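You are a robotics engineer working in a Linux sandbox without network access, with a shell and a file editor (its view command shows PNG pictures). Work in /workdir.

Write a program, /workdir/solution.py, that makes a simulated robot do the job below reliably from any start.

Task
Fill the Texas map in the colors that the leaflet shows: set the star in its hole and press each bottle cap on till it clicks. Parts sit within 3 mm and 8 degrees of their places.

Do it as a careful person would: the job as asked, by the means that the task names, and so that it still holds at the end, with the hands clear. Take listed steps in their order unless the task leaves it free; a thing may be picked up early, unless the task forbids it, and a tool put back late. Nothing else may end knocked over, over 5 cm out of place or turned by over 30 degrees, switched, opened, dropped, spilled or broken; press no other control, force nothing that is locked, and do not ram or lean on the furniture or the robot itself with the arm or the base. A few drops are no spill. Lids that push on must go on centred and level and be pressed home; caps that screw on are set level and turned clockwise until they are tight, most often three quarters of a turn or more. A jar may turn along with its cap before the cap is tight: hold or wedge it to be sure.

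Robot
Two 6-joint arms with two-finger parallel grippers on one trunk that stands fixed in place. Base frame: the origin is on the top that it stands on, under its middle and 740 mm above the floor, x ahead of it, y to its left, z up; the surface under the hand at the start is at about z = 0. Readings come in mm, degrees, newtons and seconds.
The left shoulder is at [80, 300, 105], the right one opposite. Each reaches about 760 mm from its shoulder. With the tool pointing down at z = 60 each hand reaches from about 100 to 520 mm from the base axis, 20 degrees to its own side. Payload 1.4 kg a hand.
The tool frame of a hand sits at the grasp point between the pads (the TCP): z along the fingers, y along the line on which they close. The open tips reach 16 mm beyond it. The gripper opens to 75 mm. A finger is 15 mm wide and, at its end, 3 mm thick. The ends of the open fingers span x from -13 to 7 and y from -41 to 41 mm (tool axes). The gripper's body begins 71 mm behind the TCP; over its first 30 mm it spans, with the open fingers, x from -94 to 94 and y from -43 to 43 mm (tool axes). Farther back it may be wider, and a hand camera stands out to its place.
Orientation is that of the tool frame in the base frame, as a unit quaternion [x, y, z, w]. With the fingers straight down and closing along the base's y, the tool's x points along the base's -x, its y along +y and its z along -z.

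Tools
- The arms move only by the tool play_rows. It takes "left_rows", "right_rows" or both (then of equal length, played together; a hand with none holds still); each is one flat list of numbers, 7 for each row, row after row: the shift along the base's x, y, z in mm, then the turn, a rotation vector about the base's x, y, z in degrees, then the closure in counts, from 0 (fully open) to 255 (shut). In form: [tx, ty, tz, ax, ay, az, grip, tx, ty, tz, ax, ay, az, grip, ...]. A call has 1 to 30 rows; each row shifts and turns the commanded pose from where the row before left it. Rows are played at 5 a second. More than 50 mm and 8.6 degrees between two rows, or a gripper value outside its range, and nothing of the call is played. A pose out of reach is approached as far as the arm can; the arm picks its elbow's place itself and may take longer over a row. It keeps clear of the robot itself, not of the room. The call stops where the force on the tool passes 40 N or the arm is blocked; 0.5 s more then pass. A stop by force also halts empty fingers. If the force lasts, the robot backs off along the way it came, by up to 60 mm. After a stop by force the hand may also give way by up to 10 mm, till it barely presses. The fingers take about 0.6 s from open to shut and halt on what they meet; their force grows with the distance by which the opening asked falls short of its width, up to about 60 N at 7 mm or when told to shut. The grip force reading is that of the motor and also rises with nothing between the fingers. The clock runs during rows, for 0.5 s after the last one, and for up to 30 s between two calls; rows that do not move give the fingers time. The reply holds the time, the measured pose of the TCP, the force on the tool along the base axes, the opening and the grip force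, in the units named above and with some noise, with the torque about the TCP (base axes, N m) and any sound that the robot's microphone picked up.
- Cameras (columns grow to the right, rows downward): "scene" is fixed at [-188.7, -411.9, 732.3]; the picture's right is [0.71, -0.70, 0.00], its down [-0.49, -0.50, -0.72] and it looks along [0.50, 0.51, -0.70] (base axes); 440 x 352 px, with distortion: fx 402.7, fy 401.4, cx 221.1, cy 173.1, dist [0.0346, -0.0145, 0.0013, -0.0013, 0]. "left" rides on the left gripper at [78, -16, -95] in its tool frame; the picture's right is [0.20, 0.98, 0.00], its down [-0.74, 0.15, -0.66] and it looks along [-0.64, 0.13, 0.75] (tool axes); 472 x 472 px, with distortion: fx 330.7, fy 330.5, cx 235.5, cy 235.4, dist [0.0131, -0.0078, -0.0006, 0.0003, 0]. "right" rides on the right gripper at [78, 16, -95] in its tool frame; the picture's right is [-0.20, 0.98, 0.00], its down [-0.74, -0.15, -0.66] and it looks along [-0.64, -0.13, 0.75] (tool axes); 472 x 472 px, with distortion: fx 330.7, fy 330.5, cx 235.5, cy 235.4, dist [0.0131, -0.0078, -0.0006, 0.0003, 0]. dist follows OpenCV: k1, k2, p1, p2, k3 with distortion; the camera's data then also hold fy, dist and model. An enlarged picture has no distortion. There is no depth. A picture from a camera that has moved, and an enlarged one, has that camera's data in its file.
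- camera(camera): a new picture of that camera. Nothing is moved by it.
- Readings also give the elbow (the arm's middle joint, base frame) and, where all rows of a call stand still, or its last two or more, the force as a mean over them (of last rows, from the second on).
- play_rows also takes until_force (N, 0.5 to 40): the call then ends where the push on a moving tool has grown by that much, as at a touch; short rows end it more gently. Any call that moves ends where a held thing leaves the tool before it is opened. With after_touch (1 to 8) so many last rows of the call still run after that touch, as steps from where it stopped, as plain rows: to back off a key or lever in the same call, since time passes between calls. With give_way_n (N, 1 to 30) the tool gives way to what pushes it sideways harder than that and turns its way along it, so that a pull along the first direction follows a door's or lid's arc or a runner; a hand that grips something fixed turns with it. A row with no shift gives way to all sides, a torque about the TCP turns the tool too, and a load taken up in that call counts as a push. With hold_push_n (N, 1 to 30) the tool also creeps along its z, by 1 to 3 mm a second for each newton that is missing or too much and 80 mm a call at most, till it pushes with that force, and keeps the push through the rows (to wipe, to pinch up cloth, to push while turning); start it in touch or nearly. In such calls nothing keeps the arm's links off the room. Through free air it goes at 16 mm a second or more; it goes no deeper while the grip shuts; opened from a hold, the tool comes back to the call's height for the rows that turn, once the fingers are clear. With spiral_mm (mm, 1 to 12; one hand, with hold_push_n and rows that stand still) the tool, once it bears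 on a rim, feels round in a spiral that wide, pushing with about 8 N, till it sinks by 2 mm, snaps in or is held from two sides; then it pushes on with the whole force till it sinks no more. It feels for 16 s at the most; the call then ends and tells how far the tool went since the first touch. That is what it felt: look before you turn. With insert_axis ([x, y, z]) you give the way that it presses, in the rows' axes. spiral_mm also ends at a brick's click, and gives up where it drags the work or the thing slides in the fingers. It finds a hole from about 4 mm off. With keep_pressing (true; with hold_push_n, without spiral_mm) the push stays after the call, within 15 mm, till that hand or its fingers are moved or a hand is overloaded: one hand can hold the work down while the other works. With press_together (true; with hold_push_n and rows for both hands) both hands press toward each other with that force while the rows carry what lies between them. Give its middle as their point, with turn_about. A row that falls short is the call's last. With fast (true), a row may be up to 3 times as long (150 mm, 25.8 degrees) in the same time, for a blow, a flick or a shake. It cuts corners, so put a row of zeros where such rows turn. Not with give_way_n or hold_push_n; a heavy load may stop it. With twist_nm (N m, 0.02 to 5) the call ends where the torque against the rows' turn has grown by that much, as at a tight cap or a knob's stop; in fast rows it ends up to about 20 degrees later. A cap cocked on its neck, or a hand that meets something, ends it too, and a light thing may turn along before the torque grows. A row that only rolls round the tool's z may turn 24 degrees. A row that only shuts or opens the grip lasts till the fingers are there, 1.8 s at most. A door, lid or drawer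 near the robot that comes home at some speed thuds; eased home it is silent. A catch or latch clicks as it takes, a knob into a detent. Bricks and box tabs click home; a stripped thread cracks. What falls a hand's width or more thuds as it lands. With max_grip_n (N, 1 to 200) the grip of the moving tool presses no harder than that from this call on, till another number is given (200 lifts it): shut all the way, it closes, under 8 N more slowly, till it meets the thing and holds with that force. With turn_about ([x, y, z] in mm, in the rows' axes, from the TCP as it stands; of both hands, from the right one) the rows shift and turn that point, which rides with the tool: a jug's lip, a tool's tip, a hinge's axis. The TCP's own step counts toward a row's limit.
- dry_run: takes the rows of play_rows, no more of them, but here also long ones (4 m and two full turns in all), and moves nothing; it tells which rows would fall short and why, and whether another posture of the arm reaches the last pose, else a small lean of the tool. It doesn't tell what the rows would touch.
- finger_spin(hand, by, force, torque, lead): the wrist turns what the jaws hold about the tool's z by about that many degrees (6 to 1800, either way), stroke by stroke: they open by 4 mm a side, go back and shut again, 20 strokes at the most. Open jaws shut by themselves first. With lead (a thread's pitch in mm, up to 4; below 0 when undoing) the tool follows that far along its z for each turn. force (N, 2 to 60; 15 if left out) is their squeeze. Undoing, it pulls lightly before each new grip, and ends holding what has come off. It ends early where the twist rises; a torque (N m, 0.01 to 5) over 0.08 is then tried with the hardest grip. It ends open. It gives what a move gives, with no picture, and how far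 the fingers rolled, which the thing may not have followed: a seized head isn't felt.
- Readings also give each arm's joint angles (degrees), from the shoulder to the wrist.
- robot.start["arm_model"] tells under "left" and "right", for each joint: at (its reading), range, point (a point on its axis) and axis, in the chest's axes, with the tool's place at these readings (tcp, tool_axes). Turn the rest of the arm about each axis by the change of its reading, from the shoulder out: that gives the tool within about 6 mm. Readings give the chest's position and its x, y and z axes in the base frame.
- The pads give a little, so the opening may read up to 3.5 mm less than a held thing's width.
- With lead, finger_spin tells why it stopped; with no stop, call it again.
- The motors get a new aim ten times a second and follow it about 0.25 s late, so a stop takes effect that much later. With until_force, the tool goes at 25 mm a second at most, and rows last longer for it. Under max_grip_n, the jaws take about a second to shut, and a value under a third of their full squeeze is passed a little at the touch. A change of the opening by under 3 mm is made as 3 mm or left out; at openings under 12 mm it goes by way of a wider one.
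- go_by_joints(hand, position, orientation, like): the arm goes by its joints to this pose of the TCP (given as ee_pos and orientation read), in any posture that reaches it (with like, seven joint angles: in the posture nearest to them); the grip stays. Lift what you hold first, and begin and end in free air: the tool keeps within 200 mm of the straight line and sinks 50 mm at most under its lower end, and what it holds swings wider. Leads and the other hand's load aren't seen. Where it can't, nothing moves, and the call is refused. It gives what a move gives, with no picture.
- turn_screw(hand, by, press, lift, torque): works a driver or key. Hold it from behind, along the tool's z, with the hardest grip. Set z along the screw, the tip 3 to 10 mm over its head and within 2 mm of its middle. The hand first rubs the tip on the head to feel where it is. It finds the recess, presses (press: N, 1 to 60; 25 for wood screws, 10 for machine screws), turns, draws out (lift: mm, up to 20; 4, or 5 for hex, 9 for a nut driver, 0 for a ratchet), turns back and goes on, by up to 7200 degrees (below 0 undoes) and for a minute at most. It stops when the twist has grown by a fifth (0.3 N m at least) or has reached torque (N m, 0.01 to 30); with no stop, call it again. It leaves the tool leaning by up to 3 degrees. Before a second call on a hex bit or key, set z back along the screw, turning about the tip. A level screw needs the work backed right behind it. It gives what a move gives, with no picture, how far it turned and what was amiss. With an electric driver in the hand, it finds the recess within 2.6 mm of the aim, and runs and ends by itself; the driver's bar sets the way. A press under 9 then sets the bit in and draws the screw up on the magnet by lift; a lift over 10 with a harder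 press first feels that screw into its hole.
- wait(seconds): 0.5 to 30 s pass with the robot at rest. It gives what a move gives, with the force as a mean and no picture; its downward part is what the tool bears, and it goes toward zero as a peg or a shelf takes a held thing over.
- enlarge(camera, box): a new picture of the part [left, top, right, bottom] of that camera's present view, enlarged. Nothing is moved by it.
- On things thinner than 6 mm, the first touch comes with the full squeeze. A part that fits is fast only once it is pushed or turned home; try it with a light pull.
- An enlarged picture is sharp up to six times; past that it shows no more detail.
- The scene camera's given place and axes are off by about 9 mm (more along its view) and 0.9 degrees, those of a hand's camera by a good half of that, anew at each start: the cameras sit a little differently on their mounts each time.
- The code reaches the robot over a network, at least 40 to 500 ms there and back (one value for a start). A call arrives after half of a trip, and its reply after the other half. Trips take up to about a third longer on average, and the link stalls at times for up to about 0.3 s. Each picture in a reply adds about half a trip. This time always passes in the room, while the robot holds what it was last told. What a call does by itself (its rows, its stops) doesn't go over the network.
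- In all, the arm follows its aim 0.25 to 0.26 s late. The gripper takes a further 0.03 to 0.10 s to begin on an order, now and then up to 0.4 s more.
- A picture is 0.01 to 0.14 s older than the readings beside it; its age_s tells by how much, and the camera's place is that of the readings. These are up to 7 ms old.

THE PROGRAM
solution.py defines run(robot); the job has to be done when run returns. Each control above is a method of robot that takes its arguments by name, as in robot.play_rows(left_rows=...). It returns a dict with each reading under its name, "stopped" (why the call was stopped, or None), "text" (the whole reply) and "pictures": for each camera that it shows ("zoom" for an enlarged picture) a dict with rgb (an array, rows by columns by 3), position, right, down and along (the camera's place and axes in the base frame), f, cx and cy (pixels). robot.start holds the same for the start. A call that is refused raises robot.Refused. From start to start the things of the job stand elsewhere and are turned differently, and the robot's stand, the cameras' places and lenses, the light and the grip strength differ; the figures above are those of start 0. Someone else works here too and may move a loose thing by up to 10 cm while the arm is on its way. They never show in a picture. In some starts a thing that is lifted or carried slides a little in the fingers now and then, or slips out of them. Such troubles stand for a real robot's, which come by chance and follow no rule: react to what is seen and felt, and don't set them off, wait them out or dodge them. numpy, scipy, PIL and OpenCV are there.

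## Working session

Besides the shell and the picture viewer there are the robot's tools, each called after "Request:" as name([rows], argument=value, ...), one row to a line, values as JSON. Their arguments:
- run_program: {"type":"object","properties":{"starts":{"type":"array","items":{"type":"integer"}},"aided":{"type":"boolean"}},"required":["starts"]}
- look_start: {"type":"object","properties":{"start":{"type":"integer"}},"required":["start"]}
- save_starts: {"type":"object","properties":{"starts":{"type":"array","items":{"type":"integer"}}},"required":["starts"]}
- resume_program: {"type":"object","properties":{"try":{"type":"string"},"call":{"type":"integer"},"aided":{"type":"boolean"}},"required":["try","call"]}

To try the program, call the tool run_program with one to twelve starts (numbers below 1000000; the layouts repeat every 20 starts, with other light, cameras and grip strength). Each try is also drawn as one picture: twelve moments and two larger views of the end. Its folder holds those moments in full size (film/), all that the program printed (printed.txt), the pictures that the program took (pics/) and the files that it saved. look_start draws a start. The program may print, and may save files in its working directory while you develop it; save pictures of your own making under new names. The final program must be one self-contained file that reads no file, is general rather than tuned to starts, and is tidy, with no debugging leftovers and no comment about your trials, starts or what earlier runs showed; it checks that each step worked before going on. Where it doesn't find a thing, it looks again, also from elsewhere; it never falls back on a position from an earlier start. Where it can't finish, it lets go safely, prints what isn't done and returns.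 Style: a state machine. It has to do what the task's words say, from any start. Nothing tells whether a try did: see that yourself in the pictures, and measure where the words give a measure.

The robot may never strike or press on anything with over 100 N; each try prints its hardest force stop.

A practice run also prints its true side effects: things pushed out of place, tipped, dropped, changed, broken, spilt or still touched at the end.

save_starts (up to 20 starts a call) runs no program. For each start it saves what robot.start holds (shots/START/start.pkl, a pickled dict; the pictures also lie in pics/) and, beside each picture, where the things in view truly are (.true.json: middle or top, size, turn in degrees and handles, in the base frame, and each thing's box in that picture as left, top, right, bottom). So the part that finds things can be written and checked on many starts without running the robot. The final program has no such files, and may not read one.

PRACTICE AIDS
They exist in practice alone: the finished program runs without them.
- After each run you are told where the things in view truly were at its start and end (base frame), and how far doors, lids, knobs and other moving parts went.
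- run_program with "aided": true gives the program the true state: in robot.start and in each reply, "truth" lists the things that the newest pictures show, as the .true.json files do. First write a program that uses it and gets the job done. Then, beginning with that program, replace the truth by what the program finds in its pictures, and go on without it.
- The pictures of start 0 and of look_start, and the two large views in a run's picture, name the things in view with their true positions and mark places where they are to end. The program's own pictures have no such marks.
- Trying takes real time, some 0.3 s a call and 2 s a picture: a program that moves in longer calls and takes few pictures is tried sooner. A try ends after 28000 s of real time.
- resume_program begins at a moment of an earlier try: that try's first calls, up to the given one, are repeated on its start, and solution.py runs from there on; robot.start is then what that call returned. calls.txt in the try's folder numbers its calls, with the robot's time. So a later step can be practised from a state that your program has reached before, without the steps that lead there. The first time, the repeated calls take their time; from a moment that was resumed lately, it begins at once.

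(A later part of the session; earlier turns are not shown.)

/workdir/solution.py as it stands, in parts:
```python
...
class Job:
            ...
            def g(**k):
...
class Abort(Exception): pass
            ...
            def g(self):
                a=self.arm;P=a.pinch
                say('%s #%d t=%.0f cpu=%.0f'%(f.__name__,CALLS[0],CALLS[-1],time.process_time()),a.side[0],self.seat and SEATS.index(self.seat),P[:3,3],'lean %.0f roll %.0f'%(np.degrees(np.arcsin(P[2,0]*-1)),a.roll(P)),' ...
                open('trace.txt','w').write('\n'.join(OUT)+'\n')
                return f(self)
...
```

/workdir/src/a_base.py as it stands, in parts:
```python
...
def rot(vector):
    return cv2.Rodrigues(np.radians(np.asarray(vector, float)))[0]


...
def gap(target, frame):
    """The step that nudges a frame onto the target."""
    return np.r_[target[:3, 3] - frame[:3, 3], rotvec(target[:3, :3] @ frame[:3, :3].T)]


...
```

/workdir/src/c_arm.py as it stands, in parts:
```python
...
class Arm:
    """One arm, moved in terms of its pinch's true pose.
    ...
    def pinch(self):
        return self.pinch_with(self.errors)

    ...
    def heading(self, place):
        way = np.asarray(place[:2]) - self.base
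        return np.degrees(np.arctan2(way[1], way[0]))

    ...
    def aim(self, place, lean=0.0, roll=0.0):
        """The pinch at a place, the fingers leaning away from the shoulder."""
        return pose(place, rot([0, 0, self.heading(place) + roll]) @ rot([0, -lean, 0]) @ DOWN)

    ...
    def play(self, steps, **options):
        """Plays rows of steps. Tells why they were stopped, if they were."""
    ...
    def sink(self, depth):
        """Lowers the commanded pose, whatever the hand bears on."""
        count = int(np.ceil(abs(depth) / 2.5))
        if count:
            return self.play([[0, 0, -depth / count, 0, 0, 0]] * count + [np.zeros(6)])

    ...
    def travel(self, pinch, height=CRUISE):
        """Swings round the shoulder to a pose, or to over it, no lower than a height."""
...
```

```bash
cd /workdir && cat dev2.py showlog.py mont.py
```

```text
# ======== development hooks
import pickle, time, traceback
np.set_printoptions(precision=1,suppress=True,linewidth=220)
T0=time.time();LOG=[];OUT=[];CALLS=[0];TRUTH={}
_print=print
def say(*a): OUT.append(' '.join(str(x) for x in a))
def print(*a): say('>>',*a);_print(*a)
def _wrap_robot(robot):
    for name in ('play_rows','camera','enlarge'):
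        def mk(name,f):
            def g(**k):
                r=f(**k);CALLS[0]+=1
                if name=='play_rows':
                    CALLS[1:]=[r['clock']]
                    if r['clock']>LIMIT or time.time()-T0>7000: raise Abort()
                    ex=[l for l in r['text'].split('\n') if not l.startswith(('left_','right_','chest','clock','stops so')) and 'joints allow' not in l]
                    if ex: say('     #%d'%CALLS[0],*ex)
                for t in r.get('truth',[]):
                    if 'truthlog' in globals(): truthlog(t)
                return r
            return g
        setattr(robot,name,mk(name,getattr(robot,name)))
_look=Arm.look
def look(self,around=None,radius=None):
    v=_look(self,around,radius);v.n=len(LOG)
    LOG.append(dict(tag='zoom' if around is not None else 'wide',side=self.side,view=v,pinch=self.pinch,angles=self.angles,reading=self.reading,width=self.width,call=CALLS[0],fits=[]));return v
Arm.look=look
_vi=View.__init__
def vi(self,picture,camera=None):
    _vi(self,picture,camera);self.pic=picture
View.__init__=vi
_bf=best_fit
def best_fit(view,kind,guesses,shift,turn,sunk=0.):
    f=_bf(view,kind,guesses,shift,turn,sunk);l=LOG[view.n]
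    if f: l['fits'].append((kind,f.pose,sunk))
    H=f and inv(l['pinch'])@f.pose
    say('   [%d] %s %s'%(view.n,l['tag'],kind),len(guesses),*(('%.2f'%f.share,f.count,f.pose[:3,3],'tilt %.1f'%tilt_of(f.pose),'hand',H[:3,3],'%.1f'%np.degrees(np.arcsin(H[0,2])),'w',l['width']) if f else ('NONE',middle_of(Part(kind,guesses[0])))))
    return f
_fm=find_map
def find_map(view,filled,guess):
    f=_fm(view,filled,guess);l=LOG[view.n];l['filled']=[SEATS.index(s) for s in filled];l['guess']=guess
    if f is None:
        g=fit_map(view,filled,guess,[2,2,2,.5,.5,.5],(4,3,2,1,.7));say('   [%d] map NONE %.2f'%(view.n,g.share),g.count);l['fits'].append(('map',g.pose,0));return f
    P=f.pose;l['fits'].append(('map',P,0));x=''
    if JOB.holding: x=apply(inv(P),JOB.in_hand().pose[:3,3])-np.r_[JOB.seat.place[:2],0]
    say('   [%d] map %.2f'%(view.n,f.share),f.count,gap(P,guess),'foot',x,'load',JOB.arm.load);return f
LIMIT=900
class Abort(Exception): pass
def _states():
    for name in 'find_map calibrate take_stock choose approach close_in grasp carry align enter set_star press_cap check push_home set_down recover inspect finish'.split():
        def mk(f):
            def g(self):
                a=self.arm;P=a.pinch
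                say('%s #%d t=%.0f cpu=%.0f'%(f.__name__,CALLS[0],CALLS[-1],time.process_time()),a.side[0],self.seat and SEATS.index(self.seat),P[:3,3],'lean %.0f roll %.0f'%(np.degrees(np.arcsin(P[2,0]*-1)),a.roll(P)),'load',a.load,'w',a.width)
                open('trace.txt','w').write('\n'.join(OUT)+'\n')
                return f(self)
            g.__name__=f.__name__;return g
        setattr(Job,name,mk(getattr(Job,name)))
_states()
def run(robot):
    global JOB
    _wrap_robot(robot);JOB=Job(robot)
    if 'prepare' in globals(): prepare(JOB)
    try: JOB.run()
    except Exception:
        say(traceback.format_exc());_print(traceback.format_exc()[-600:])
    finally:
        open('trace.txt','w').write('\n'.join(OUT)+'\n')
        for l in LOG:
            v=l.pop('view');l.update(pic=v.pic,camera=v.camera,hidden=np.packbits(v.hidden>0))
        pickle.dump(LOG,open('log.pkl','wb'))
_SEEN={}
def truthlog(t):
    n=t['name'];c=np.array(t['centre'],float)
    if 'cap' in n or 'star' in n:
        L=_SEEN.setdefault(n,[])
        held=JOB.holding and norm(c-JOB.arm.pinch[:3,3])<30
        if not held and all(norm(c-o)>2.5 for o in L):
            L.append(c)
            if CALLS[0]>12: say('       truth',n,c,'tilt',t.get('tilt'))
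    else:
        o=_SEEN.get(n);v=np.r_[c,t['yaw']]
        if o is None or np.abs(o-v).max()>1.1:
            _SEEN[n]=v
            if o is not None: say('       TRUTH MOVED',n,o,v)
_learn=Survey.learn
def learn(self,arm,seen):
    _learn(self,arm,seen)
    if self.surprise>12: say('       surprise %.0f'%self.surprise,self.state[24:])
Survey.learn=learn
_go=Arm.go
def go(self,*p,**k):
    _go(self,*p,**k);g=gap(p[-1],self.pinch)
    if norm(g[:3])>8 or norm(g[3:])>2.5: say('       RESIDUAL #%d'%CALLS[0],g,self.angles)
Arm.go=go
_mis=Job.misfit
def misfit(self):
    s=_mis(self);say('       misfit',s);return s
Job.misfit=misfit
from lib import *
import sys
def load(run):
    L=pickle.load(open(glob.glob(f'runs/{run}/log.pkl')[0],'rb'))
    for l in L:
        v=View(l['pic'],l['camera'])
        if l['hidden'] is not None: v.hidden=np.unpackbits(l['hidden'])[:v.hidden.size].reshape(v.hidden.shape)
        l['v']=v
    return L
def img(l,i,raw=False):
    im=np.ascontiguousarray(np.asarray(l['pic']['rgb']).astype('u1'))
    for kind,P,sunk in ([] if raw else l.get('fits',[])):
        o=(lambda e:map_outline(e,{SEATS[k] for k in l['filled']})) if kind=='map' else (lambda e:star_outline(e,sunk)) if kind=='star' else (lambda e:cap_outline(e,kind,count=42))
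        draw(l['v'],o,P,im=im)
    cv2.putText(im,f"{i} {l['tag']}",(4,16),0,.55,(255,255,0),1);return im
if __name__=='__main__':
    L=load(sys.argv[1]);idx=eval('np.r_['+sys.argv[2]+']')
    sheet([img(L[i],i) for i in idx if i<len(L)],cols=int(sys.argv[3]) if len(sys.argv)>3 else 4,size=int(sys.argv[4]) if len(sys.argv)>4 else 400)
import sys
from PIL import Image, ImageDraw
def mont(files,out,cols=3,size=None,scale=1):
    ims=[Image.open(f).convert('RGB') for f in files]
    if size: ims=[i.resize((size,int(i.height*size/i.width)),Image.LANCZOS) for i in ims]
    w=max(i.width for i in ims);h=max(i.height for i in ims)
    rows=(len(ims)+cols-1)//cols
    W=Image.new('RGB',(w*cols,h*rows))
    for k,i in enumerate(ims):
        ImageDraw.Draw(i).text((3,3),files[k].split('/')[-1],fill=(255,255,0))
        W.paste(i,((k%cols)*w,(k//cols)*h))
    W.save(out)
if __name__=='__main__':
    mont(sys.argv[4:],sys.argv[1],int(sys.argv[2]),int(sys.argv[3]))
```

```bash
cd /workdir && ls runs | tail -30 && cat lib.py && du -sh runs && df -h . | tail -1 && free -m && for s in 0 5; do ls runs/020_start$s; done
```

```text
003_start10
004_start10
005_start10
006_start10
007_start2
007_start3
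008_start3
009_start10
010_start3
011_start2
012_start2
013_start2
013_start3
014_start2
015_start13
015_start2
015_start3
015_start6
016_start2
017_start2
018_start2
019_start2
020_start0
020_start1
020_start3
020_start4
020_start5
020_start7
020_start8
020_start9
import glob
for _f in sorted(glob.glob('/workdir/src/[a-y]_*.py')): exec(compile(open(_f).read(),_f,'exec'))
import pickle,json,time
np.set_printoptions(precision=2,suppress=True,linewidth=220)
def truth(s):
    th={}
    for c in ['scene','left','right']:
        for t in json.load(open(f'shots/{s}/pics/000_{c}.true.json'))['things']: th[(t['name'],tuple(t['centre']))]=t
    return list(th.values())
def draw(view,outline,P,col=(0,255,0),im=None,k=1):
    if im is None:
        im=np.clip((np.clip(view.image,0,255)/255)**.75*270,0,255).astype('u1'); im[view.hidden>0]=im[view.hidden>0]*.6+[0,0,60]
        if k!=1: im=cv2.resize(im,None,fx=k,fy=k,interpolation=cv2.INTER_CUBIC)
    t=outline(apply(inv(P),view.camera[:3,3]))
    for u in view.project(t[:,:3],P): cv2.circle(im,tuple(np.rint(((u+.5)*k-.5)*4).astype(int)),4,col,-1,cv2.LINE_AA,2)
    return im
def sheet(ims,out='v/a.png',cols=4,size=472):
    ims=[cv2.resize(i,(size,size*i.shape[0]//i.shape[1]),interpolation=cv2.INTER_AREA) for i in ims]
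    h=max(i.shape[0] for i in ims);ims=[np.pad(i,((0,h-i.shape[0]),(0,0),(0,0))) for i in ims]
    ims+=[ims[0]*0]*(-len(ims)%cols)
    cv2.imwrite(out,np.vstack([np.hstack(ims[i:i+cols]) for i in range(0,len(ims),cols)])[...,::-1])
2.3G	runs
/dev/vda        252G  3.8G   78G   5% /
               total        used        free      shared  buff/cache   available
Mem:            3984         354        3563          13         296        3630
Swap:              0           0           0
pics
printed.txt
solution.py
trace.txt
pics
printed.txt
solution.py
trace.txt
```

```bash
cd /workdir && grep -n -B14 -A8 "no cap is seen" runs/020_start0/trace.txt | cut -c1-200 | head -90; grep -n -B8 -A4 "no cap is seen" runs/020_start5/trace.txt | cut -c1-200 | head -50
```

```text
339-choose #340 t=346 cpu=77 r 8 [ 405.8 -105.5   55.2] lean 5 roll 2 load -1.7 w 41.2
340-approach #340 t=346 cpu=77 r 9 [ 405.8 -105.5   55.2] lean 5 roll 2 load -1.7 w 41.2
341-   [141] zoom white 1 1.00 97 [ 309.2 -307.6   16.9] tilt 1.2 hand [ 4.3  0.1 37.2] -5.3 w 45.1
342-close_in #343 t=351 cpu=77 r 9 [ 310.8 -307.8   54.4] lean 4 roll 2 load 0.8 w 45.1
343-   [142] zoom white 1 1.00 99 [ 308.9 -307.2   16.4] tilt 1.0 hand [ 1.4 -0.   4.5] -6.1 w 45.1
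344-   [143] zoom white 1 1.00 99 [ 309.1 -307.4   16.3] tilt 1.1 hand [0.7 0.  0.6] -6.1 w 45.1
345-grasp #347 t=355 cpu=77 r 9 [ 309.7 -307.4   17. ] lean 5 roll 2 load 0.9 w 45.1
346-carry #348 t=357 cpu=77 r 9 [ 309.7 -307.5   16.7] lean 5 roll 2 load 0.0 w 29.1
347-       truth white crown cap [ 321. -304.   57.] tilt 1
348-       truth white crown cap [ 366. -116.   58.] tilt 1
349-align #350 t=362 cpu=77 r 9 [ 359.4 -118.5   55.3] lean 5 roll 1 load -0.1 w 29.1
350-   [144] map 0.96 189 [ 0.5 -1.  -1.6 -0.2  0.3 -0. ] foot [-0.9  0.6 56.1] load -0.1
351-   [145] zoom white 1 NONE [ 358.8 -118.7   58. ]
352-   [145] zoom white 11 NONE [ 358.8 -118.7   58. ]
353:>> setback in align: no cap is seen in the fingers
354-recover #352 t=362 cpu=77 r 9 [ 359.3 -118.5   55.3] lean 5 roll 1 load -0.1 w 29.1
355-       truth white crown cap [337. -23. 112.] tilt 4
356-   [146] map 0.96 322 [ 1.6 -0.   0.1 -0.   0.1 -0.1] foot [-94.8 -22.7 109.2] load -0.4
357-carry #354 t=365 cpu=77 r 9 [333.9 -24.4 109.8] lean 10 roll 0 load -0.4 w 29.1
358-       truth white crown cap [ 365. -114.   60.] tilt 1
359-align #355 t=368 cpu=77 r 9 [ 358.  -115.9   56.7] lean 5 roll -0 load -0.7 w 29.1
360-   [147] map 0.96 192 [-0.8 -0.1 -1.3 -0.1  0.2  0.1] foot [-2.6 -0.1 57.4] load -0.7
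361-   [148] zoom white 1 NONE [ 357.4 -116.1   59.4]
362-   [148] zoom white 11 NONE [ 357.4 -116.1   59.4]
363:>> setback in align: no cap is seen in the fingers
364-recover #357 t=368 cpu=78 r 9 [ 357.9 -115.9   56.8] lean 5 roll -0 load -0.7 w 29.1
365-   [149] map 0.97 318 [ 1.2 -0.2  0.   0.1  0.2 -0.2] foot [-94.  -22.1 110.6] load -0.5
366-carry #359 t=371 cpu=78 r 9 [334.6 -25.3 111.1] lean 10 roll 1 load -0.5 w 29.1
367-       truth white crown cap [ 363. -116.   58.] tilt 1
368-align #360 t=373 cpu=78 r 9 [ 356.4 -116.9   55.3] lean 5 roll 0 load 1.4 w 29.1
369-   [150] map 0.96 181 [-0.5  0.3 -0.6 -0.   0.1  0.1] foot [-1.1 -2.1 55.4] load 1.4
370-   [151] zoom white 1 0.83 60 [ 356.3 -116.9   54.7] tilt 0.4 hand [0.2 0.  0.6] -5.5 w 29.1
371-   [151] zoom white 11 0.85 61 [ 356.2 -116.9   54.8] tilt 0.6 hand [0.2 0.1 0.6] -5.6 w 29.1
321-grasp #321 t=360 cpu=78 r 9 [ 334.6 -306.6   17.6] lean 5 roll 2 load 1.9 w 45.3
322-carry #322 t=363 cpu=78 r 9 [ 334.4 -306.9   16.6] lean 5 roll 1 load 1.0 w 29.1
323-       truth white crown cap [ 322. -305.   56.] tilt 1
324-       truth white crown cap [ 355. -119.   60.] tilt 1
325-align #324 t=367 cpu=78 r 9 [ 365.2 -120.8   57. ] lean 5 roll 2 load -1.8 w 29.1
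326-   [131] map 0.95 168 [ 0.8 -0.3 -1.3 -0.3  0.2  0.2] foot [-0.9 -0.8 57.9] load -1.8
327-   [132] zoom white 1 NONE [ 365.2 -120.4   60.1]
328-   [132] zoom white 11 NONE [ 365.2 -120.4   60.1]
329:>> setback in align: no cap is seen in the fingers
330-recover #326 t=367 cpu=78 r 9 [ 365.2 -120.9   57. ] lean 5 roll 2 load -1.8 w 29.1
331-       truth white crown cap [316. -26. 109.] tilt 14
332-   [133] map 0.94 315 [ 1.5  0.4  0.2  0.   0.2 -0.1] foot [-95.7 -36.4 107.1] load -2.0
333-carry #328 t=371 cpu=78 r 9 [326.4 -27.1 107.3] lean 20 roll -1 load -2.0 w 29.1
334-       truth white crown cap [ 355. -122.   60.] tilt 2
335-align #329 t=374 cpu=78 r 9 [ 365.1 -122.5   56.7] lean 5 roll 2 load -1.9 w 29.1
336-   [134] map 0.96 169 [-0.4  0.1 -1.4 -0.2  0.3  0.3] foot [ 1.3 -0.5 57.8] load -1.9
337-   [135] zoom white 1 NONE [ 365.1 -122.    59.9]
338-   [135] zoom white 11 NONE [ 365.1 -122.    59.9]
339:>> setback in align: no cap is seen in the fingers
340-recover #331 t=374 cpu=78 r 9 [ 365.1 -122.5   56.8] lean 5 roll 2 load -1.9 w 29.1
341-   [136] map 0.94 311 [ 0.9  0.2  0.4 -0.   0.1 -0.1] foot [-96.2 -36.5 106.5] load -0.2
342-carry #333 t=377 cpu=78 r 9 [325.9 -26.4 106.7] lean 20 roll -0 load -0.2 w 29.1
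343-align #334 t=380 cpu=78 r 9 [ 366.2 -121.    57.4] lean 6 roll 2 load 1.0 w 29.1
```

```bash
cd /workdir && ls runs/020_start0/pics | sed -n '140,175p' | tr '\n' ' '; ls runs/020_start0/pics | wc -l
```

```text
174_right.png 175_zoom.json 175_zoom.png 177_right.json 177_right.png 178_zoom.json 178_zoom.png 185_right.json 185_right.png 186_zoom.json 186_zoom.png 191_zoom.json 191_zoom.png 193_zoom.json 193_zoom.png 195_zoom.json 195_zoom.png 200_left.json 200_left.png 201_zoom.json 201_zoom.png 205_left.json 205_left.png 206_zoom.json 206_zoom.png 208_left.json 208_left.png 209_zoom.json 209_zoom.png 217_left.json 217_left.png 219_left.json 219_left.png 222_left.json 222_left.png 223_zoom.json 322
```

```bash
cd /workdir && ls runs/020_start0/pics | grep png | tail -8; ls runs/020_start5/pics | grep png | tail -14; python3 mont.py v/a.png 3 472 runs/020_start0/pics/35[1-3]_*.png runs/020_start5/pics/32[5-7]_*.png
```

```text
396_zoom.png
398_right.png
400_right.png
401_zoom.png
405_right.png
406_zoom.png
409_right.png
410_zoom.png
343_zoom.png
349_right.png
350_zoom.png
354_zoom.png
356_zoom.png
358_zoom.png
362_right.png
363_zoom.png
366_right.png
368_right.png
369_zoom.png
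371_right.png
373_right.png
374_zoom.png
```

View /workdir/v/a.png

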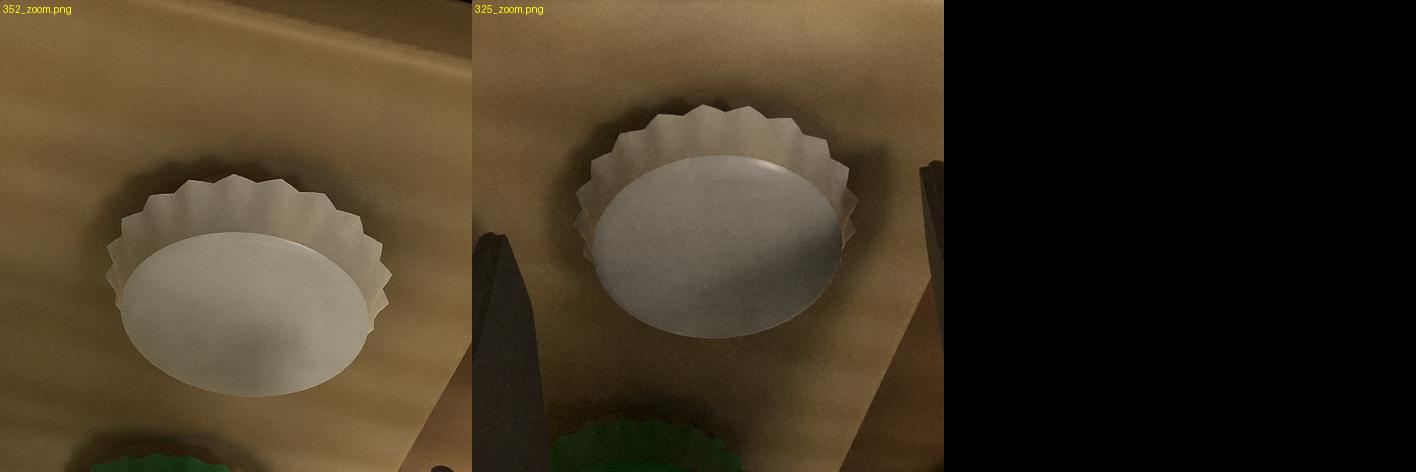

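```bash
cd /workdir && a=$(ls runs/020_start0/pics | grep png | grep -v scene | grep -v ^000 | sed -n '145,146p;148,149p' | sed 's#^#runs/020_start0/pics/#'); b=$(ls runs/020_start5/pics | grep png | grep -v scene | grep -v ^000| sed -n '132,133p' | sed 's#^#runs/020_start5/pics/#'); echo $a $b; python3 mont.py v/a.png 3 472 $a $b
```

```text
runs/020_start0/pics/390_right.png runs/020_start0/pics/391_zoom.png runs/020_start0/pics/395_right.png runs/020_start0/pics/396_zoom.png runs/020_start5/pics/362_right.png runs/020_start5/pics/363_zoom.png
```

View /workdir/v/a.png

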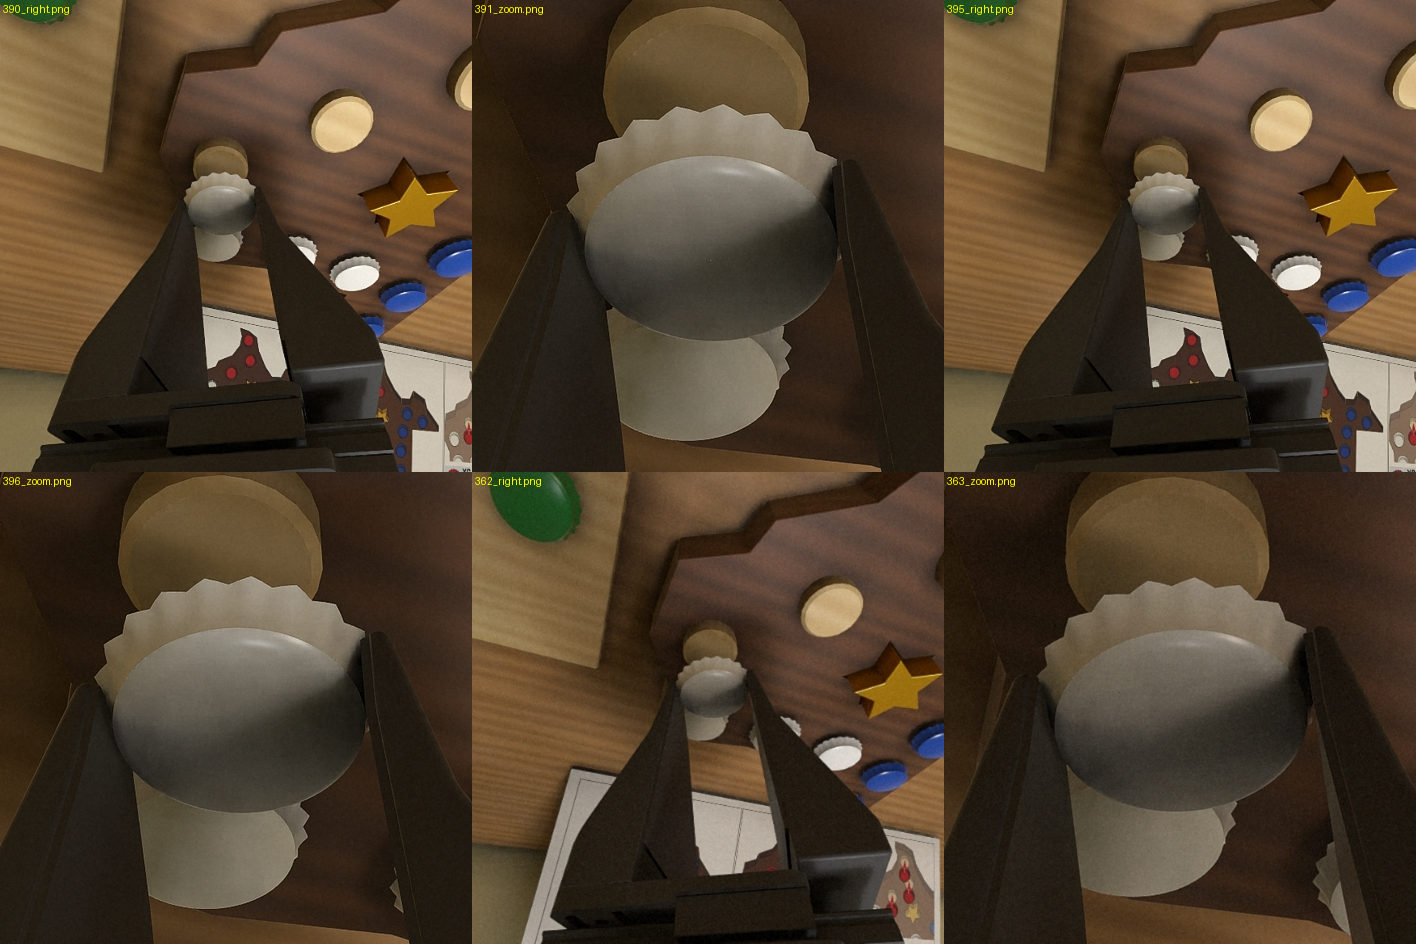

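```bash
cd /workdir && cp -r src src_v2 && cat > exp_hop.py <<'EOF'

np.set_printoptions(precision=1,suppress=True,linewidth=220)
def run(robot):
    out=[]
    def say(*a): out.append(' '.join(str(x) for x in a))
    arm=Arm(robot,'left');rng=np.random.default_rng(0)
    Z=np.zeros(6)
    def local(g):
        R=rot([0,0,-arm.heading(arm.pinch[:3,3])]);return np.r_[R@g[:3],R@g[3:]]
    def world(g):
        R=rot([0,0,arm.heading(arm.pinch[:3,3])]);g=np.array(g,float);return np.r_[R@g[:3],R@g[3:]]
    for place,lean in (((300,0,75),5),((390,-60,75),15)):
        arm.travel(arm.aim(place,lean,20))
        if lean==5:
            for ax in range(6):
                d=np.eye(6)[ax]*(1.0 if ax<3 else .5)
                arm.play([world(-6*d),Z]);arm.play([world(6*d),Z]);P=arm.pinch;A=arm.angles
                say('axis',ax)
                for k in range(7):
                    arm.play([world(-d),Z]);say('  ',-(k+1)*d[ax],local(gap(arm.pinch,P)),arm.angles-A)
        for name,off in (('up',[0,0,7,0,0,0]),('side',[0,4,7,0,0,0]),('all',[0,4,7,1.5,1.5,1.5])):
            def hop(step):
                o=world(off);up=np.r_[0,0,7,0,0,0]
                arm.play([o+step,up-o,-up/2,-up/2,Z])
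            hop(Z);say(name,place)
            for k in range(5):
                P=arm.pinch;s=np.r_[rng.normal(0,1,2),0,0,0,rng.normal(0,.7)];hop(s)
                e=local(gap(arm.pinch,P)-s);P=arm.pinch
                arm.sink(6);dr=local(gap(arm.pinch,P));arm.sink(-6);hop(Z)
                say('  step',local(s),'err',e,'drift',dr)
    open('trace.txt','w').write('\n'.join(out)+'\n')
EOF
cat src/a_base.py src/b_vision.py src/c_arm.py exp_hop.py > solution.py
```

```text
(no output)
```

Request:
run_program(starts=[4], aided=true)

```text
start 4: the program ran to its end; ended at 271 s after 182 calls; force stops 0; side effects: none; picture: runs/021_start4/film.png
truly, at the start (base frame, mm): texas map board middle [364.0, 2.0, 17.0], turned -88.0 degrees; lone star middle [402.0, -264.0, 22.0], turned 128.0 degrees; red crown cap middle [275.0, 339.0, 20.0], turned -93.0 degrees; blue crown cap middle [273.0, 287.0, 20.0], turned -93.0 degrees; white crown cap middle [270.0, 235.0, 20.0], turned -93.0 degrees; blue crown cap middle [327.0, 337.0, 20.0], turned -93.0 degrees; white crown cap middle [324.0, 285.0, 20.0], turned -93.0 degrees; blue crown cap middle [322.0, 233.0, 20.0], turned -93.0 degrees; red crown cap middle [376.0, 282.0, 20.0], turned -93.0 degrees; white crown cap middle [273.0, -212.0, 20.0], turned -84.0 degrees; blue crown cap middle [278.0, -263.0, 20.0], turned -84.0 degrees; red crown cap middle [283.0, -315.0, 20.0], turned -84.0 degrees; blue crown cap middle [330.0, -258.0, 20.0], turned -84.0 degrees; white crown cap middle [335.0, -310.0, 20.0], turned -84.0 degrees; green crown cap middle [379.0, 334.0, 20.0], turned -93.0 degrees; left peg board middle [324.0, 285.0, 10.0], turned -93.0 degrees
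truly, at the end (base frame, mm): texas map board middle [364.0, 2.0, 17.0], turned -88.0 degrees; lone star middle [402.0, -264.0, 22.0], turned 128.0 degrees; red crown cap middle [275.0, 339.0, 20.0], turned -93.0 degrees; blue crown cap middle [273.0, 287.0, 20.0], turned -93.0 degrees; blue crown cap middle [327.0, 337.0, 20.0], turned -93.0 degrees; white crown cap middle [324.0, 285.0, 20.0], turned -93.0 degrees; red crown cap middle [376.0, 282.0, 20.0], turned -93.0 degrees; white crown cap middle [273.0, -212.0, 20.0], turned -84.0 degrees; blue crown cap middle [278.0, -263.0, 20.0], turned -84.0 degrees; red crown cap middle [283.0, -315.0, 20.0], turned -84.0 degrees; blue crown cap middle [330.0, -258.0, 20.0], turned -84.0 degrees; white crown cap middle [335.0, -310.0, 20.0], turned -84.0 degrees; right peg board middle [330.0, -258.0, 10.0], turned -84.0 degrees; green crown cap middle [325.0, -206.0, 20.0], turned -84.0 degrees; cap map leaflet middle [627.0, 15.0, 133.0], turned -90.0 degrees; left peg board middle [324.0, 285.0, 10.0], turned -93.0 degrees
```

```bash
cd /workdir && cat runs/021_start4/trace.txt
```

```text
axis 0
   -1.0 [-0.3 -0.1  0.1  0.  -0.  -0. ] [ 0.1 -0.1  0.1  0.   0.   0. ]
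   -2.0 [-0.5 -0.1 -0.1  0.  -0.  -0. ] [ 0.1 -0.1  0.1  0.   0.   0. ]
   -3.0 [-2.9 -0.2 -0.6  0.1  0.3  0. ] [ 0.1 -0.4  0.7  0.   0.   0. ]
   -4.0 [-2.9 -0.2 -0.6  0.1  0.3  0. ] [ 0.1 -0.4  0.7  0.   0.   0. ]
   -5.0 [-5.  -1.  -0.1 -0.   0.4  0. ] [ 0.2 -0.9  1.4 -0.1  0.   0.2]
   -6.0 [-6.4 -0.4  0.3 -0.   0.4  0.1] [ 0.1 -1.2  1.8 -0.1  0.   0.2]
   -7.0 [-6.5 -0.3  0.3 -0.   0.4  0.1] [ 0.1 -1.2  1.8 -0.1  0.   0.2]
axis 1
   -1.0 [-0.1 -0.9 -0.2  0.   0.2 -0.1] [0.1 0.  0.1 0.  0.  0. ]
   -2.0 [ 0.  -0.9 -0.2 -0.1  0.1 -0.1] [0.1 0.  0.1 0.  0.  0. ]
   -3.0 [-0.5 -2.  -0.6  0.   0.2 -0.2] [ 0.2  0.   0.2 -0.1  0.   0.1]
   -4.0 [ 0.1 -2.8 -0.5 -0.1  0.1 -0.3] [ 0.4  0.   0.1 -0.1  0.   0.2]
   -5.0 [-0.2 -3.9 -0.8  0.   0.2 -0.4] [ 0.5  0.   0.2 -0.1  0.   0.3]
   -6.0 [-0.5 -4.8 -0.7 -0.1  0.1 -0.4] [ 0.6 -0.1  0.3 -0.2  0.   0.4]
   -7.0 [-1.1 -5.7 -1.2 -0.1  0.2 -0.4] [ 0.7 -0.1  0.5 -0.2  0.   0.5]
axis 2
   -1.0 [-1.1 -0.2 -1.6 -0.1  0.1 -0. ] [ 0.  -0.1  0.4 -0.2  0.   0. ]
   -2.0 [-0.5 -0.8 -1.3 -0.1 -0.1 -0. ] [ 0.1  0.   0.4 -0.3  0.   0.1]
   -3.0 [-0.5 -0.9 -2.2 -0.1  0.1 -0. ] [ 0.1  0.1  0.4 -0.3  0.   0.2]
   -4.0 [-0.9 -1.  -3.4 -0.1  0.1 -0. ] [ 0.1  0.1  0.6 -0.5  0.   0.2]
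   -5.0 [-0.2 -0.7 -4.   0.  -0.  -0. ] [ 0.1  0.1  0.7 -0.7  0.   0.2]
   -6.0 [ 0.2 -0.7 -5.2 -0.   0.  -0. ] [ 0.1  0.2  0.9 -1.   0.   0.2]
   -7.0 [-0.5 -1.1 -7.2 -0.1  0.1 -0. ] [ 0.1  0.2  1.3 -1.3  0.   0.2]
axis 3
   -0.5 [-1.4  1.1 -1.  -0.5  0.2  0.5] [-0.3  0.   0.3  0.  -0.4  0. ]
   -1.0 [-0.3  1.2 -0.6 -0.8  0.1  0.6] [-0.5  0.1  0.1  0.  -0.8  0. ]
   -1.5 [-0.2  0.5 -0.4 -1.2  0.2  0.7] [-0.6  0.1  0.   0.  -1.1  0. ]
   -2.0 [-0.2 -0.1 -0.3 -1.9  0.   0.3] [-0.8  0.1  0.1 -0.1 -1.9 -0.5]
   -2.5 [-0.1  0.4 -0.4 -2.2 -0.   0.5] [-1.   0.   0.1 -0.1 -2.2 -0.5]
   -3.0 [-0.1  0.5 -0.4 -2.5  0.   0.6] [-1.2  0.   0.1 -0.1 -2.5 -0.5]
   -3.5 [-0.3 -0.  -0.7 -3.3 -0.   0.3] [-1.5  0.   0.3 -0.2 -3.4 -0.9]
axis 4
   -0.5 [ 0.2 -0.   0.2  0.1 -0.1 -0.1] [0. 0. 0. 0. 0. 0.]
   -1.0 [-0.5  0.  -0.6  0.2 -0.4  0. ] [ 0.  -0.5  0.8 -0.7  0.   0. ]
   -1.5 [-0.3 -0.  -0.5  0.2 -0.8  0. ] [ 0.  -0.9  1.4 -1.3  0.   0. ]
   -2.0 [ 0.7  0.  -1.   0.2 -1.3 -0. ] [ 0.  -1.2  1.9 -2.   0.   0. ]
   -2.5 [ 0.1  0.2 -1.2  0.2 -1.8  0. ] [ 0.  -1.9  3.  -2.8  0.   0.1]
   -3.0 [-0.6 -0.2 -0.3  0.3 -2.2  0. ] [ 0.  -2.4  3.5 -3.3  0.   0.1]
   -3.5 [-0.5 -0.7 -1.3  0.3 -2.9 -0. ] [ 0.1 -3.2  4.8 -4.5  0.   0.1]
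axis 5
   -0.5 [-0.2  0.   0.7  0.  -0.  -0.5] [ 0.1  0.  -0.2  0.2  0.  -0.3]
   -1.0 [-0.2  0.2  0.6  0.1  0.1 -0.7] [ 0.1  0.  -0.2  0.2  0.  -0.6]
   -1.5 [-0.3  0.3  0.6  0.1  0.1 -1.1] [ 0.1  0.  -0.2  0.2  0.  -0.9]
   -2.0 [-0.2  0.6  0.8  0.1 -0.  -1.9] [ 0.1  0.  -0.3  0.2  0.  -1.7]
   -2.5 [-0.  -0.4  1.  -0.1 -0.1 -2.2] [ 0.2  0.  -0.3  0.2 -0.3 -2. ]
   -3.0 [-1.  -0.2  0.2  0.  -0.  -2.5] [ 0.2  0.  -0.1  0.1 -0.3 -2.4]
   -3.5 [ 0.3  0.2  0.1  0.1 -0.  -3.2] [ 0.2  0.3 -0.4  0.2 -0.3 -3. ]
up (300, 0, 75)
  step [0.2 0.  0.  0.  0.  0.4] err [-0.1  0.3  0.1  0.  -0.2 -0.1] drift [ 0.5 -0.2 -6.7 -0.1  0.1 -0. ]
  step [ 0.5 -0.2  0.   0.   0.   0.3] err [-1.  -0.4 -0.1 -0.1  0.2 -0.4] drift [ 0.4  0.1 -5.3  0.  -0.3  0. ]
  step [ 0.   1.6  0.   0.   0.  -0.5] err [-0.2  0.3  0.3  0.  -0.   0.1] drift [ 0.5 -0.3 -5.6  0.   0.  -0.1]
  step [-0.3 -1.4  0.   0.   0.   0. ] err [ 0.1  0.9  0.9  0.   0.  -0.1] drift [-1.9 -0.5 -6.9  0.   0.2 -0.1]
  step [-1.2 -2.   0.   0.   0.  -0.9] err [-0.7  0.7 -0.2  0.1  0.1  0.5] drift [-0.4 -0.5 -5.2 -0.1  0.1 -0.1]
side (300, 0, 75)
  step [-0.  -0.9  0.   0.   0.  -0.2] err [-0.5 -1.5  0.6 -0.   0.1 -0.4] drift [-0.6  1.  -8.  -0.  -0.   0.1]
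  step [-0.6  1.   0.   0.   0.  -0.1] err [ 0.  -0.  -1.9  0.1  0.1 -0. ] drift [-0.7  0.  -6.5 -0.1  0.1 -0. ]
  step [1.4 0.7 0.  0.  0.  0.2] err [-0.2  0.3  0.6 -0.1  0.1 -0.3] drift [-0.  -0.1 -6.5  0.1 -0.1  0. ]
  step [ 0.5  0.8  0.   0.   0.  -0.5] err [-0.3  0.8  0.1 -0.  -0.   0.6] drift [-0.7 -0.3 -6.4 -0.1  0.1 -0. ]
  step [-0.2 -1.   0.   0.   0.   0.2] err [-0.3  0.2 -0.3  0.   0.  -0.2] drift [-0.7 -0.3 -6.7 -0.1  0.1 -0. ]
all (300, 0, 75)
  step [-0.4 -0.9  0.   0.   0.  -0.1] err [-0.1  0.1 -0.3  0.3  0.  -0.2] drift [-0.9 -0.6 -5.9 -0.1  0.1 -0.1]
  step [0.2 0.6 0.  0.  0.  0.2] err [-1.4 -0.4  0.1  0.   0.2  0.1] drift [ 1.5 -0.5 -5.6 -0.  -0.2 -0.3]
  step [-0.3 -0.6  0.   0.   0.   0.5] err [-1.5  0.1 -1.7 -0.   0.  -0. ] drift [ 1.4  0.5 -5.2  0.  -0.3  0. ]
  step [1.9 0.4 0.  0.  0.  1.1] err [ 0.2 -0.7 -0.1 -0.2 -0.1 -0.2] drift [-0.5 -0.1 -6.   0.  -0.  -0. ]
  step [0.2 1.5 0.  0.  0.  0.2] err [ 0.9  0.3 -0.4  0.2  0.1  0. ] drift [-0.5 -0.3 -7.2 -0.   0.  -0. ]
up (390, -60, 75)
  step [-1.3  0.8  0.   0.   0.   1.4] err [ 0.6 -0.1  0.4  0.4 -0.2 -0.2] drift [ 1.   0.3 -4.8 -0.  -0.4  0.1]
  step [0.3 2.2 0.  0.  0.  0.3] err [-0.2  0.9  0.9 -0.1  0.2  0.3] drift [ 0.7  0.3 -6.9 -0.1  0.1  0. ]
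  step [-0.8 -0.9  0.   0.   0.   0.5] err [-0.1 -0.  -1.2 -0.1 -0.2 -0.1] drift [-0.3 -0.6 -5.5  0.   0.  -0. ]
  step [-1.2 -0.7  0.   0.   0.   0.3] err [-1.  -1.2  0.6 -0.1  0.1 -0.1] drift [ 0.5  1.1 -5.6 -0.  -0.   0.1]
  step [ 1.3 -0.3  0.   0.   0.  -0.5] err [-0.5 -0.  -1.2  0.1 -0.2  0.1] drift [ 1.  -0.2 -6.4 -0.1  0.1 -0. ]
side (390, -60, 75)
  step [ 0.6 -1.1  0.   0.   0.   1.2] err [-0.6 -0.3 -1.4 -0.1  0.3 -0.1] drift [ 1.  -0.2 -5.9 -0.1  0.1  0.1]
  step [-0.6 -0.1  0.   0.   0.  -0.2] err [ 0.4 -0.8 -2.3 -0.   0.1  0. ] drift [-0.1  0.1 -4.  -0.  -0.2  0.1]
  step [0.1 2.1 0.  0.  0.  0.4] err [ 0.1  0.8 -0.5  0.  -0.1  0. ] drift [ 1.1 -0.3 -5.2  0.   0.  -0. ]
  step [-1.5 -1.6  0.   0.   0.   0.5] err [ 0.8  0.1  0.3 -0.1 -0.  -0. ] drift [-0.1 -0.1 -6.3 -0.1  0.1 -0. ]
  step [1.1 0.3 0.  0.  0.  1.3] err [ 0.2 -0.7  0.2  0.2 -0.1 -0.1] drift [-1.8  1.9 -7.4  0.  -0.1  0.2]
all (390, -60, 75)
  step [-0.4 -1.4  0.   0.   0.   0.7] err [ 0.2 -0.1 -0.9 -0.   0.3 -0. ] drift [ 1.4 -0.2 -4.2  0.1 -0.3 -0.1]
  step [-1.4  1.4  0.   0.   0.   0.1] err [-0.  -1.2 -0.2 -0.   0.  -0.1] drift [ 0.1  0.9 -6.1 -0.  -0.   0.1]
  step [-0.2 -0.7  0.   0.   0.  -0.8] err [-0.4 -0.4  0.1  0.1 -0.1  0.2] drift [ 0.3  0.2 -4.9  0.1 -0.1  0. ]
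  step [-1.3 -0.5  0.   0.   0.   0.4] err [ 0.  -2.  -0.8 -0.1  0.3 -0.3] drift [ 0.1  0.9 -4.6 -0.  -0.2  0.1]
  step [1.4 0.4 0.  0.  0.  1.2] err [ 0.8  0.1 -0.3 -0.1 -0.1 -0.1] drift [ 0.8 -0.7 -4.8 -0.  -0.2 -0.1]
```

```bash
cd /workdir && for s in 7 8 9 4 0 5 3; do echo "== $s"; awk '/^enter/{p=1;printf "%s %s:",$5,$6;next} /^[a-z]/{if(p&&$1!="set_star"){print " ->",$1;p=0}else if(p)printf " |set"} p&&/ map /{printf " L%s",$NF} p&&/misfit/{gsub(/ +/," ");sub(/ misfit /,"");printf " %s",$0} p&&/heard/{printf " SNAP"}' runs/020_start$s/trace.txt; done | cut -c1-330
```

```text
== 7
r 0: L6.6 [ 0.1 0.9 -6.9 -0.1 -0.2 0.2] L5.3 [ 0.1 1. -7. 0. -0.1 0.3] L2.4 [-0. 0.9 -6.9 -0.1 -0.3 0. ] L3.7 [-0.2 0.9 -6.9 0.1 -0.3 -0. ] L6.8 [ 0. 1.1 -7.1 0.4 -0.3 -0. ] L4.6 [-0.3 0.9 -6.8 0.6 -0. -0.1] L7.5 [-0.2 0.8 -6.8 0.9 0.2 -0.2] L0.7 [-0.3 -0.8 -3.1 0.7 0. 0.1] |set L0.7 [-0.3 -0.9 -3. 0.4 0.1 0.2] L4.4 [ 0.4 -0.2 -
r 3: L1.8 [-0.2 -0.8 0.1 -0.9 0.3 0. ] -> press_cap
r 4: L1.2 [-0.5 -0.8 -0.6 -1.1 0.5 0. ] -> press_cap
l 1: L4.8 [-0.7 -0.1 -0.5 1.3 0.9 0. ] -> press_cap
l 2: L3.2 [ 0.9 -0.9 -1.8 -0.8 0. 0. ] -> press_cap
l 5: L3.4 [-0.2 -0.3 -1.2 -0. 0.1 0. ] -> press_cap
l 7: L3.0 [-0.2 -0. -0.4 0.4 0.3 0. ] -> press_cap
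l 6: L0.5 [ 0.2 -0.4 -1.3 -0.2 -0.2 0. ] -> press_cap
r 8: L2.0 [ 0.6 0. -1.3 0.1 0. 0. ] -> press_cap
r 9: L1.3 [-0.4 0.3 -2.1 -0.2 0.3 0. ] -> press_cap
r 10: L0.5 [-0.5 -0.1 0.1 -0.7 0.1 0. ] -> press_cap
l 11: L1.9 [-0.8 0.1 -0.8 1. 0.1 0. ] -> press_cap
l 12: L6.1 [-0.6 -0.2 -0.7 0.2 -0.3 0. ] -> press_cap
== 8
r 0: L0.8 [-0.1 -0. -5.4 0.1 -0.1 -0. ] |set L0.8 [ 0.2 0.2 -5.4 0.3 -0.4 -0.1] L6.2 [-0.1 0.5 -0.3 -0.3 -0.2 0. ] -> check
r 2: L0.6 [-0.7 -0.2 -0.6 -0.7 0.7 0. ] -> press_cap
r 3: L4.8 [ 0.3 -0.1 -0.3 -0.3 -0.1 0. ] -> press_cap
l 1: L1.0 [-0.2 -0.5 -1.6 0.2 -0. 0. ] -> press_cap
l 4: L2.1 [-0.2 -0.1 -1. -0.1 0.2 0. ] -> press_cap
l 5: L4.8 [-0.1 -0.5 -1.4 0.1 -0.9 0. ] -> press_cap
l 7: L1.3 [-0.6 0.3 -0.4 0.1 0.2 0. ] -> press_cap
l 6: L1.4 [-0.5 0.2 -1.5 0.2 0.1 0. ] -> press_cap
r 8: L3.0 [ 0.1 -0.1 -1.3 0.1 0.6 0. ] -> press_cap
r 9: L1.9 [ 0.3 -0.2 -1. 0.2 0.1 0. ] -> press_cap
r 10: L0.4 [-0.4 -0.3 0.1 -0.4 -0.1 0. ] -> press_cap
l 11: L1.9 [-0.5 -0.1 -0. 0.1 0.3 0. ] -> press_cap
l 12: L1.9 [-0.1 -0.1 -2. -0.6 0.3 0. ] -> press_cap
== 9
r 0: L8.1 [ 0.9 0.7 -7. -0.2 0.1 -0.2] L4.4 [ 0.4 0.7 -6.6 0.1 0.3 -0. ] L4.5 [ 0.8 0.7 -6.9 0.3 -0.5 0.3] L6.9 [ 0.8 0.5 -6.8 -0.1 -0.3 -0.2] L5.0 [ 0.8 0.6 -6.8 0.3 -0.7 0. ] L-0.2 [ 0.7 0.2 -3.1 1.1 -1.1 -0.2] |set L-0.2 [ 0.6 0.2 -3.1 1.3 -1.4 -0. ] L3.3 [ 1. 0.4 -1.7 1.1 -1.7 -0.2] L6.7 [ 0.8 0.2 -1.4 0.8 -1.5 -0.2] -> chec
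r 3: L0.8 [ 0.2 0.4 -0.8 0.1 0.3 0. ] -> press_cap
r 4: L1.6 [-0.3 0.1 -1.3 -0.6 -1.6 0. ] -> press_cap
l 1: L3.6 [-0.1 -0.1 -0.7 -0. 0.1 0. ] -> press_cap
l 2: L2.1 [ 0.1 -0.6 -1. -1.9 0.3 0. ] -> press_cap
l 5: L1.2 [ 0.1 -0.6 -1.6 -0.4 -0.4 0. ] -> press_cap
l 7: L-0.2 [-0.1 0. -0.9 0. -0.2 0. ] -> press_cap
l 6: L0.5 [-0.4 -0.5 -2. -0.1 -0. 0. ] -> press_cap
r 8: L4.8 [ 0.3 -0.1 -1.2 0.2 -0. 0. ] -> press_cap
r 9: L3.6 [ 0.4 -0.1 -1.1 0.3 -0.1 0. ] -> press_cap
r 10: L0.8 [-0.1 0.5 -1.4 -0.2 -0.5 0. ] -> press_cap
l 11: L0.5 [-0.9 -0. -0.9 0.7 0.4 0. ] -> press_cap
l 12: L4.2 [-0.2 -0.2 -1.7 0.3 -0.1 0. ] -> press_cap
== 4
r 0: L7.1 [-1.3 -0.3 -7.4 -0.1 0.2 -0. ] L5.2 [-1.1 -0.3 -7.4 -0.3 0.2 -0. ] L4.8 [-1.2 -0.3 -7.2 -0.5 0.4 -0. ] L5.7 [-1.2 -0.3 -7.2 -0.7 0.6 -0. ] L7.1 [-1.1 -0.3 -7.1 -0.8 0.6 -0. ] L8.6 [-1.1 -0.1 -7.2 -1. 1.1 0.1] L7.5 [-1. 0.1 -7.2 -1. 1.2 0.2] L6.6 [-1. 0.1 -6.9 -1.1 1.8 -0. ] -> recover
r 0: L0.2 [ 0.1 -0.2 -4.2 -0.4 0.3 -0.2] |set L0.2 [ 0.2 -0.1 -4.2 -0.4 0.3 -0.2] L0.3 [ 0.2 -0.1 -0.9 -0. -0.1 -0.4] -> check
r 3: L4.6 [-0.6 -0.2 -0.3 -0.1 0.4 0. ] -> press_cap
r 4: L5.1 [ 0. -0. -0.3 -0.4 -0.2 0. ] -> press_cap
l 1: L3.5 [-0.3 0.3 -0.3 0.1 -0.5 0. ] -> press_cap
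l 1: L3.0 [ 0.2 -0.4 -0.8 -0. -0.3 0. ] -> press_cap
l 1: L3.0 [ 0. 0. -0.7 0.1 -0.2 0. ] -> press_cap
l 1: L2.5 [ 0.1 -0.4 -0.8 -0.1 -0.4 0. ] -> press_cap
l 2: L0.0 [ 0.4 -0.5 -1.5 -0.7 -0.5 0. ] -> press_cap
l 5: L3.0 [ 0.2 0.1 -1.3 0.1 -0.3 0. ] -> press_cap
l 7: L5.9 [-0.8 0.2 -0.1 0.2 0.1 0. ] -> press_cap
l 6: L4.5 [-0.1 -0.5 -1.1 0.1 -0.3 0. ] -> press_cap
r 8: L0.5 [ 0.2 -0.4 -1.8 -0.1 0.8 0. ] -> press_cap
r 9: L6.5 [ 0.3 0.1 -1.1 -0. 0.1 0. ] -> press_cap
r 10: L1.6 [-0.7 -0.2 -1.1 -0.2 0.5 0. ] -> press_cap
l 11: L1.9 [ 0.5 -0.3 -1.8 -0.5 -1. 0. ] -> press_cap
l 12: L4.2 [ 0.3 -0.3 -1.9 0.2 0.1 0. ] -> press_cap
== 0
r 0: L6.1 [-0.9 0.7 -5.8 0.2 0.2 -0.2] L2.7 [ 0.3 0.9 -6.5 0.5 -0.1 0. ] L5.1 [-0.7 0.6 -6. 0.5 0.5 -0.2] L4.2 [-0.8 0.4 -5.9 0.6 0.4 0.1] L-0.9 [ 2.7 0.2 -3.8 0.6 -0.5 0.2] |set L-0.9 [ 2. 0.1 -3.3 0.6 -0.3 0.2] L6.1 [ 2.7 0.5 -1. 1.1 -0.3 0.1] -> check
r 3: L2.4 [-0.3 0.1 -0.3 -0.4 0.2 0. ] -> press_cap
r 4: L0.9 [-0.6 -0.4 -0.9 -0.5 -0.5 0. ] -> press_cap
l 1: L5.3 [ 1. -0.8 -2. -1.7 -0. 0. ] -> press_cap
l 2: L2.7 [-0.3 -0.3 -0.5 -1. -0.3 0. ] -> press_cap
l 5: L4.1 [-0. -0.3 -1.6 -0.1 0.1 0. ] -> press_cap
l 7: L3.9 [-0.2 -0.4 -0.9 0.2 0.4 0. ] -> press_cap
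l 6: L2.7 [ 0.3 -0.3 -1.4 0.1 0.1 0. ] -> press_cap
r 8: L1.5 [ 0.3 -0.4 -1.2 0.3 -0.2 0. ] -> press_cap
r 9:== 5
r 0: L0.4 [ 0.1 -0. -5.1 0.1 0.1 -0.3] |set L0.4 [ 0.3 -0.1 -5.1 -0.4 -0. -0.5] L2.1 [ 0.4 0.5 -0.3 0.8 0.4 -0.3] -> check
r 3: L0.9 [-1.2 -0.6 -1.6 -0.5 0.5 0. ] -> press_cap
r 4: L1.3 [-0.6 -0.1 -0.4 -0.6 0.2 0. ] -> press_cap
l 1: L1.4 [ 0.3 -0. -0.9 -0.5 -0. 0. ] -> press_cap
l 2: L2.8 [ 0.1 -0.3 -0.6 -0.5 -0.3 0. ] -> press_cap
l 5: L1.1 [ 0. -0. -1.5 0.1 -0.1 0. ] -> press_cap
l 7: L4.2 [-0.7 0.5 -0. -0.1 0.2 0. ] -> press_cap
l 6: L2.3 [ 0.3 0.1 -1.1 -0.1 0. 0. ] -> press_cap
r 8: L2.7 [ 0.3 -0.2 -1.1 0.2 0.3 0. ] -> press_cap
== 3
r 0: L5.4 [ 0.9 1.7 -6.5 1. -0.2 0.7] L5.5 [ 0.2 0.7 -6.5 1.2 -0.2 0.6] L0.0 [-2.3 -3.2 -2.2 -0.5 0.2 -0.6] |set L0.0 [-2.7 -3.9 -1.7 -1.3 0.2 -1.1] L1.3 [-4.3 -6.1 0.9 -1.8 0.3 -1.1] -> check
r 3: L1.8 [-0.4 -0.2 -0.8 0. -0. 0. ] -> press_cap
r 4: L1.6 [-0.2 0.3 -1. -0.4 -0.3 0. ] -> press_cap
l 1: L0.6 [-0.1 -0.3 -1.9 -0.6 -0.3 0. ] -> press_cap
l 2: L2.1 [ 0.1 -0.2 -0.7 0.2 0.1 0. ] -> press_cap
l 5: L5.9 [-0.3 -0.3 -1.1 0.1 0.2 0. ] -> press_cap
l 7: L1.4 [-0.1 -0.3 -0.9 -0. -0.2 0. ] -> press_cap
l 6: L2.8 [-0.2 -0.4 -1.4 0.2 0.1 0. ] -> press_cap
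r 8: L4.4 [-0.3 -0.1 -1.1 0.2 0.4 0. ] -> press_cap
```

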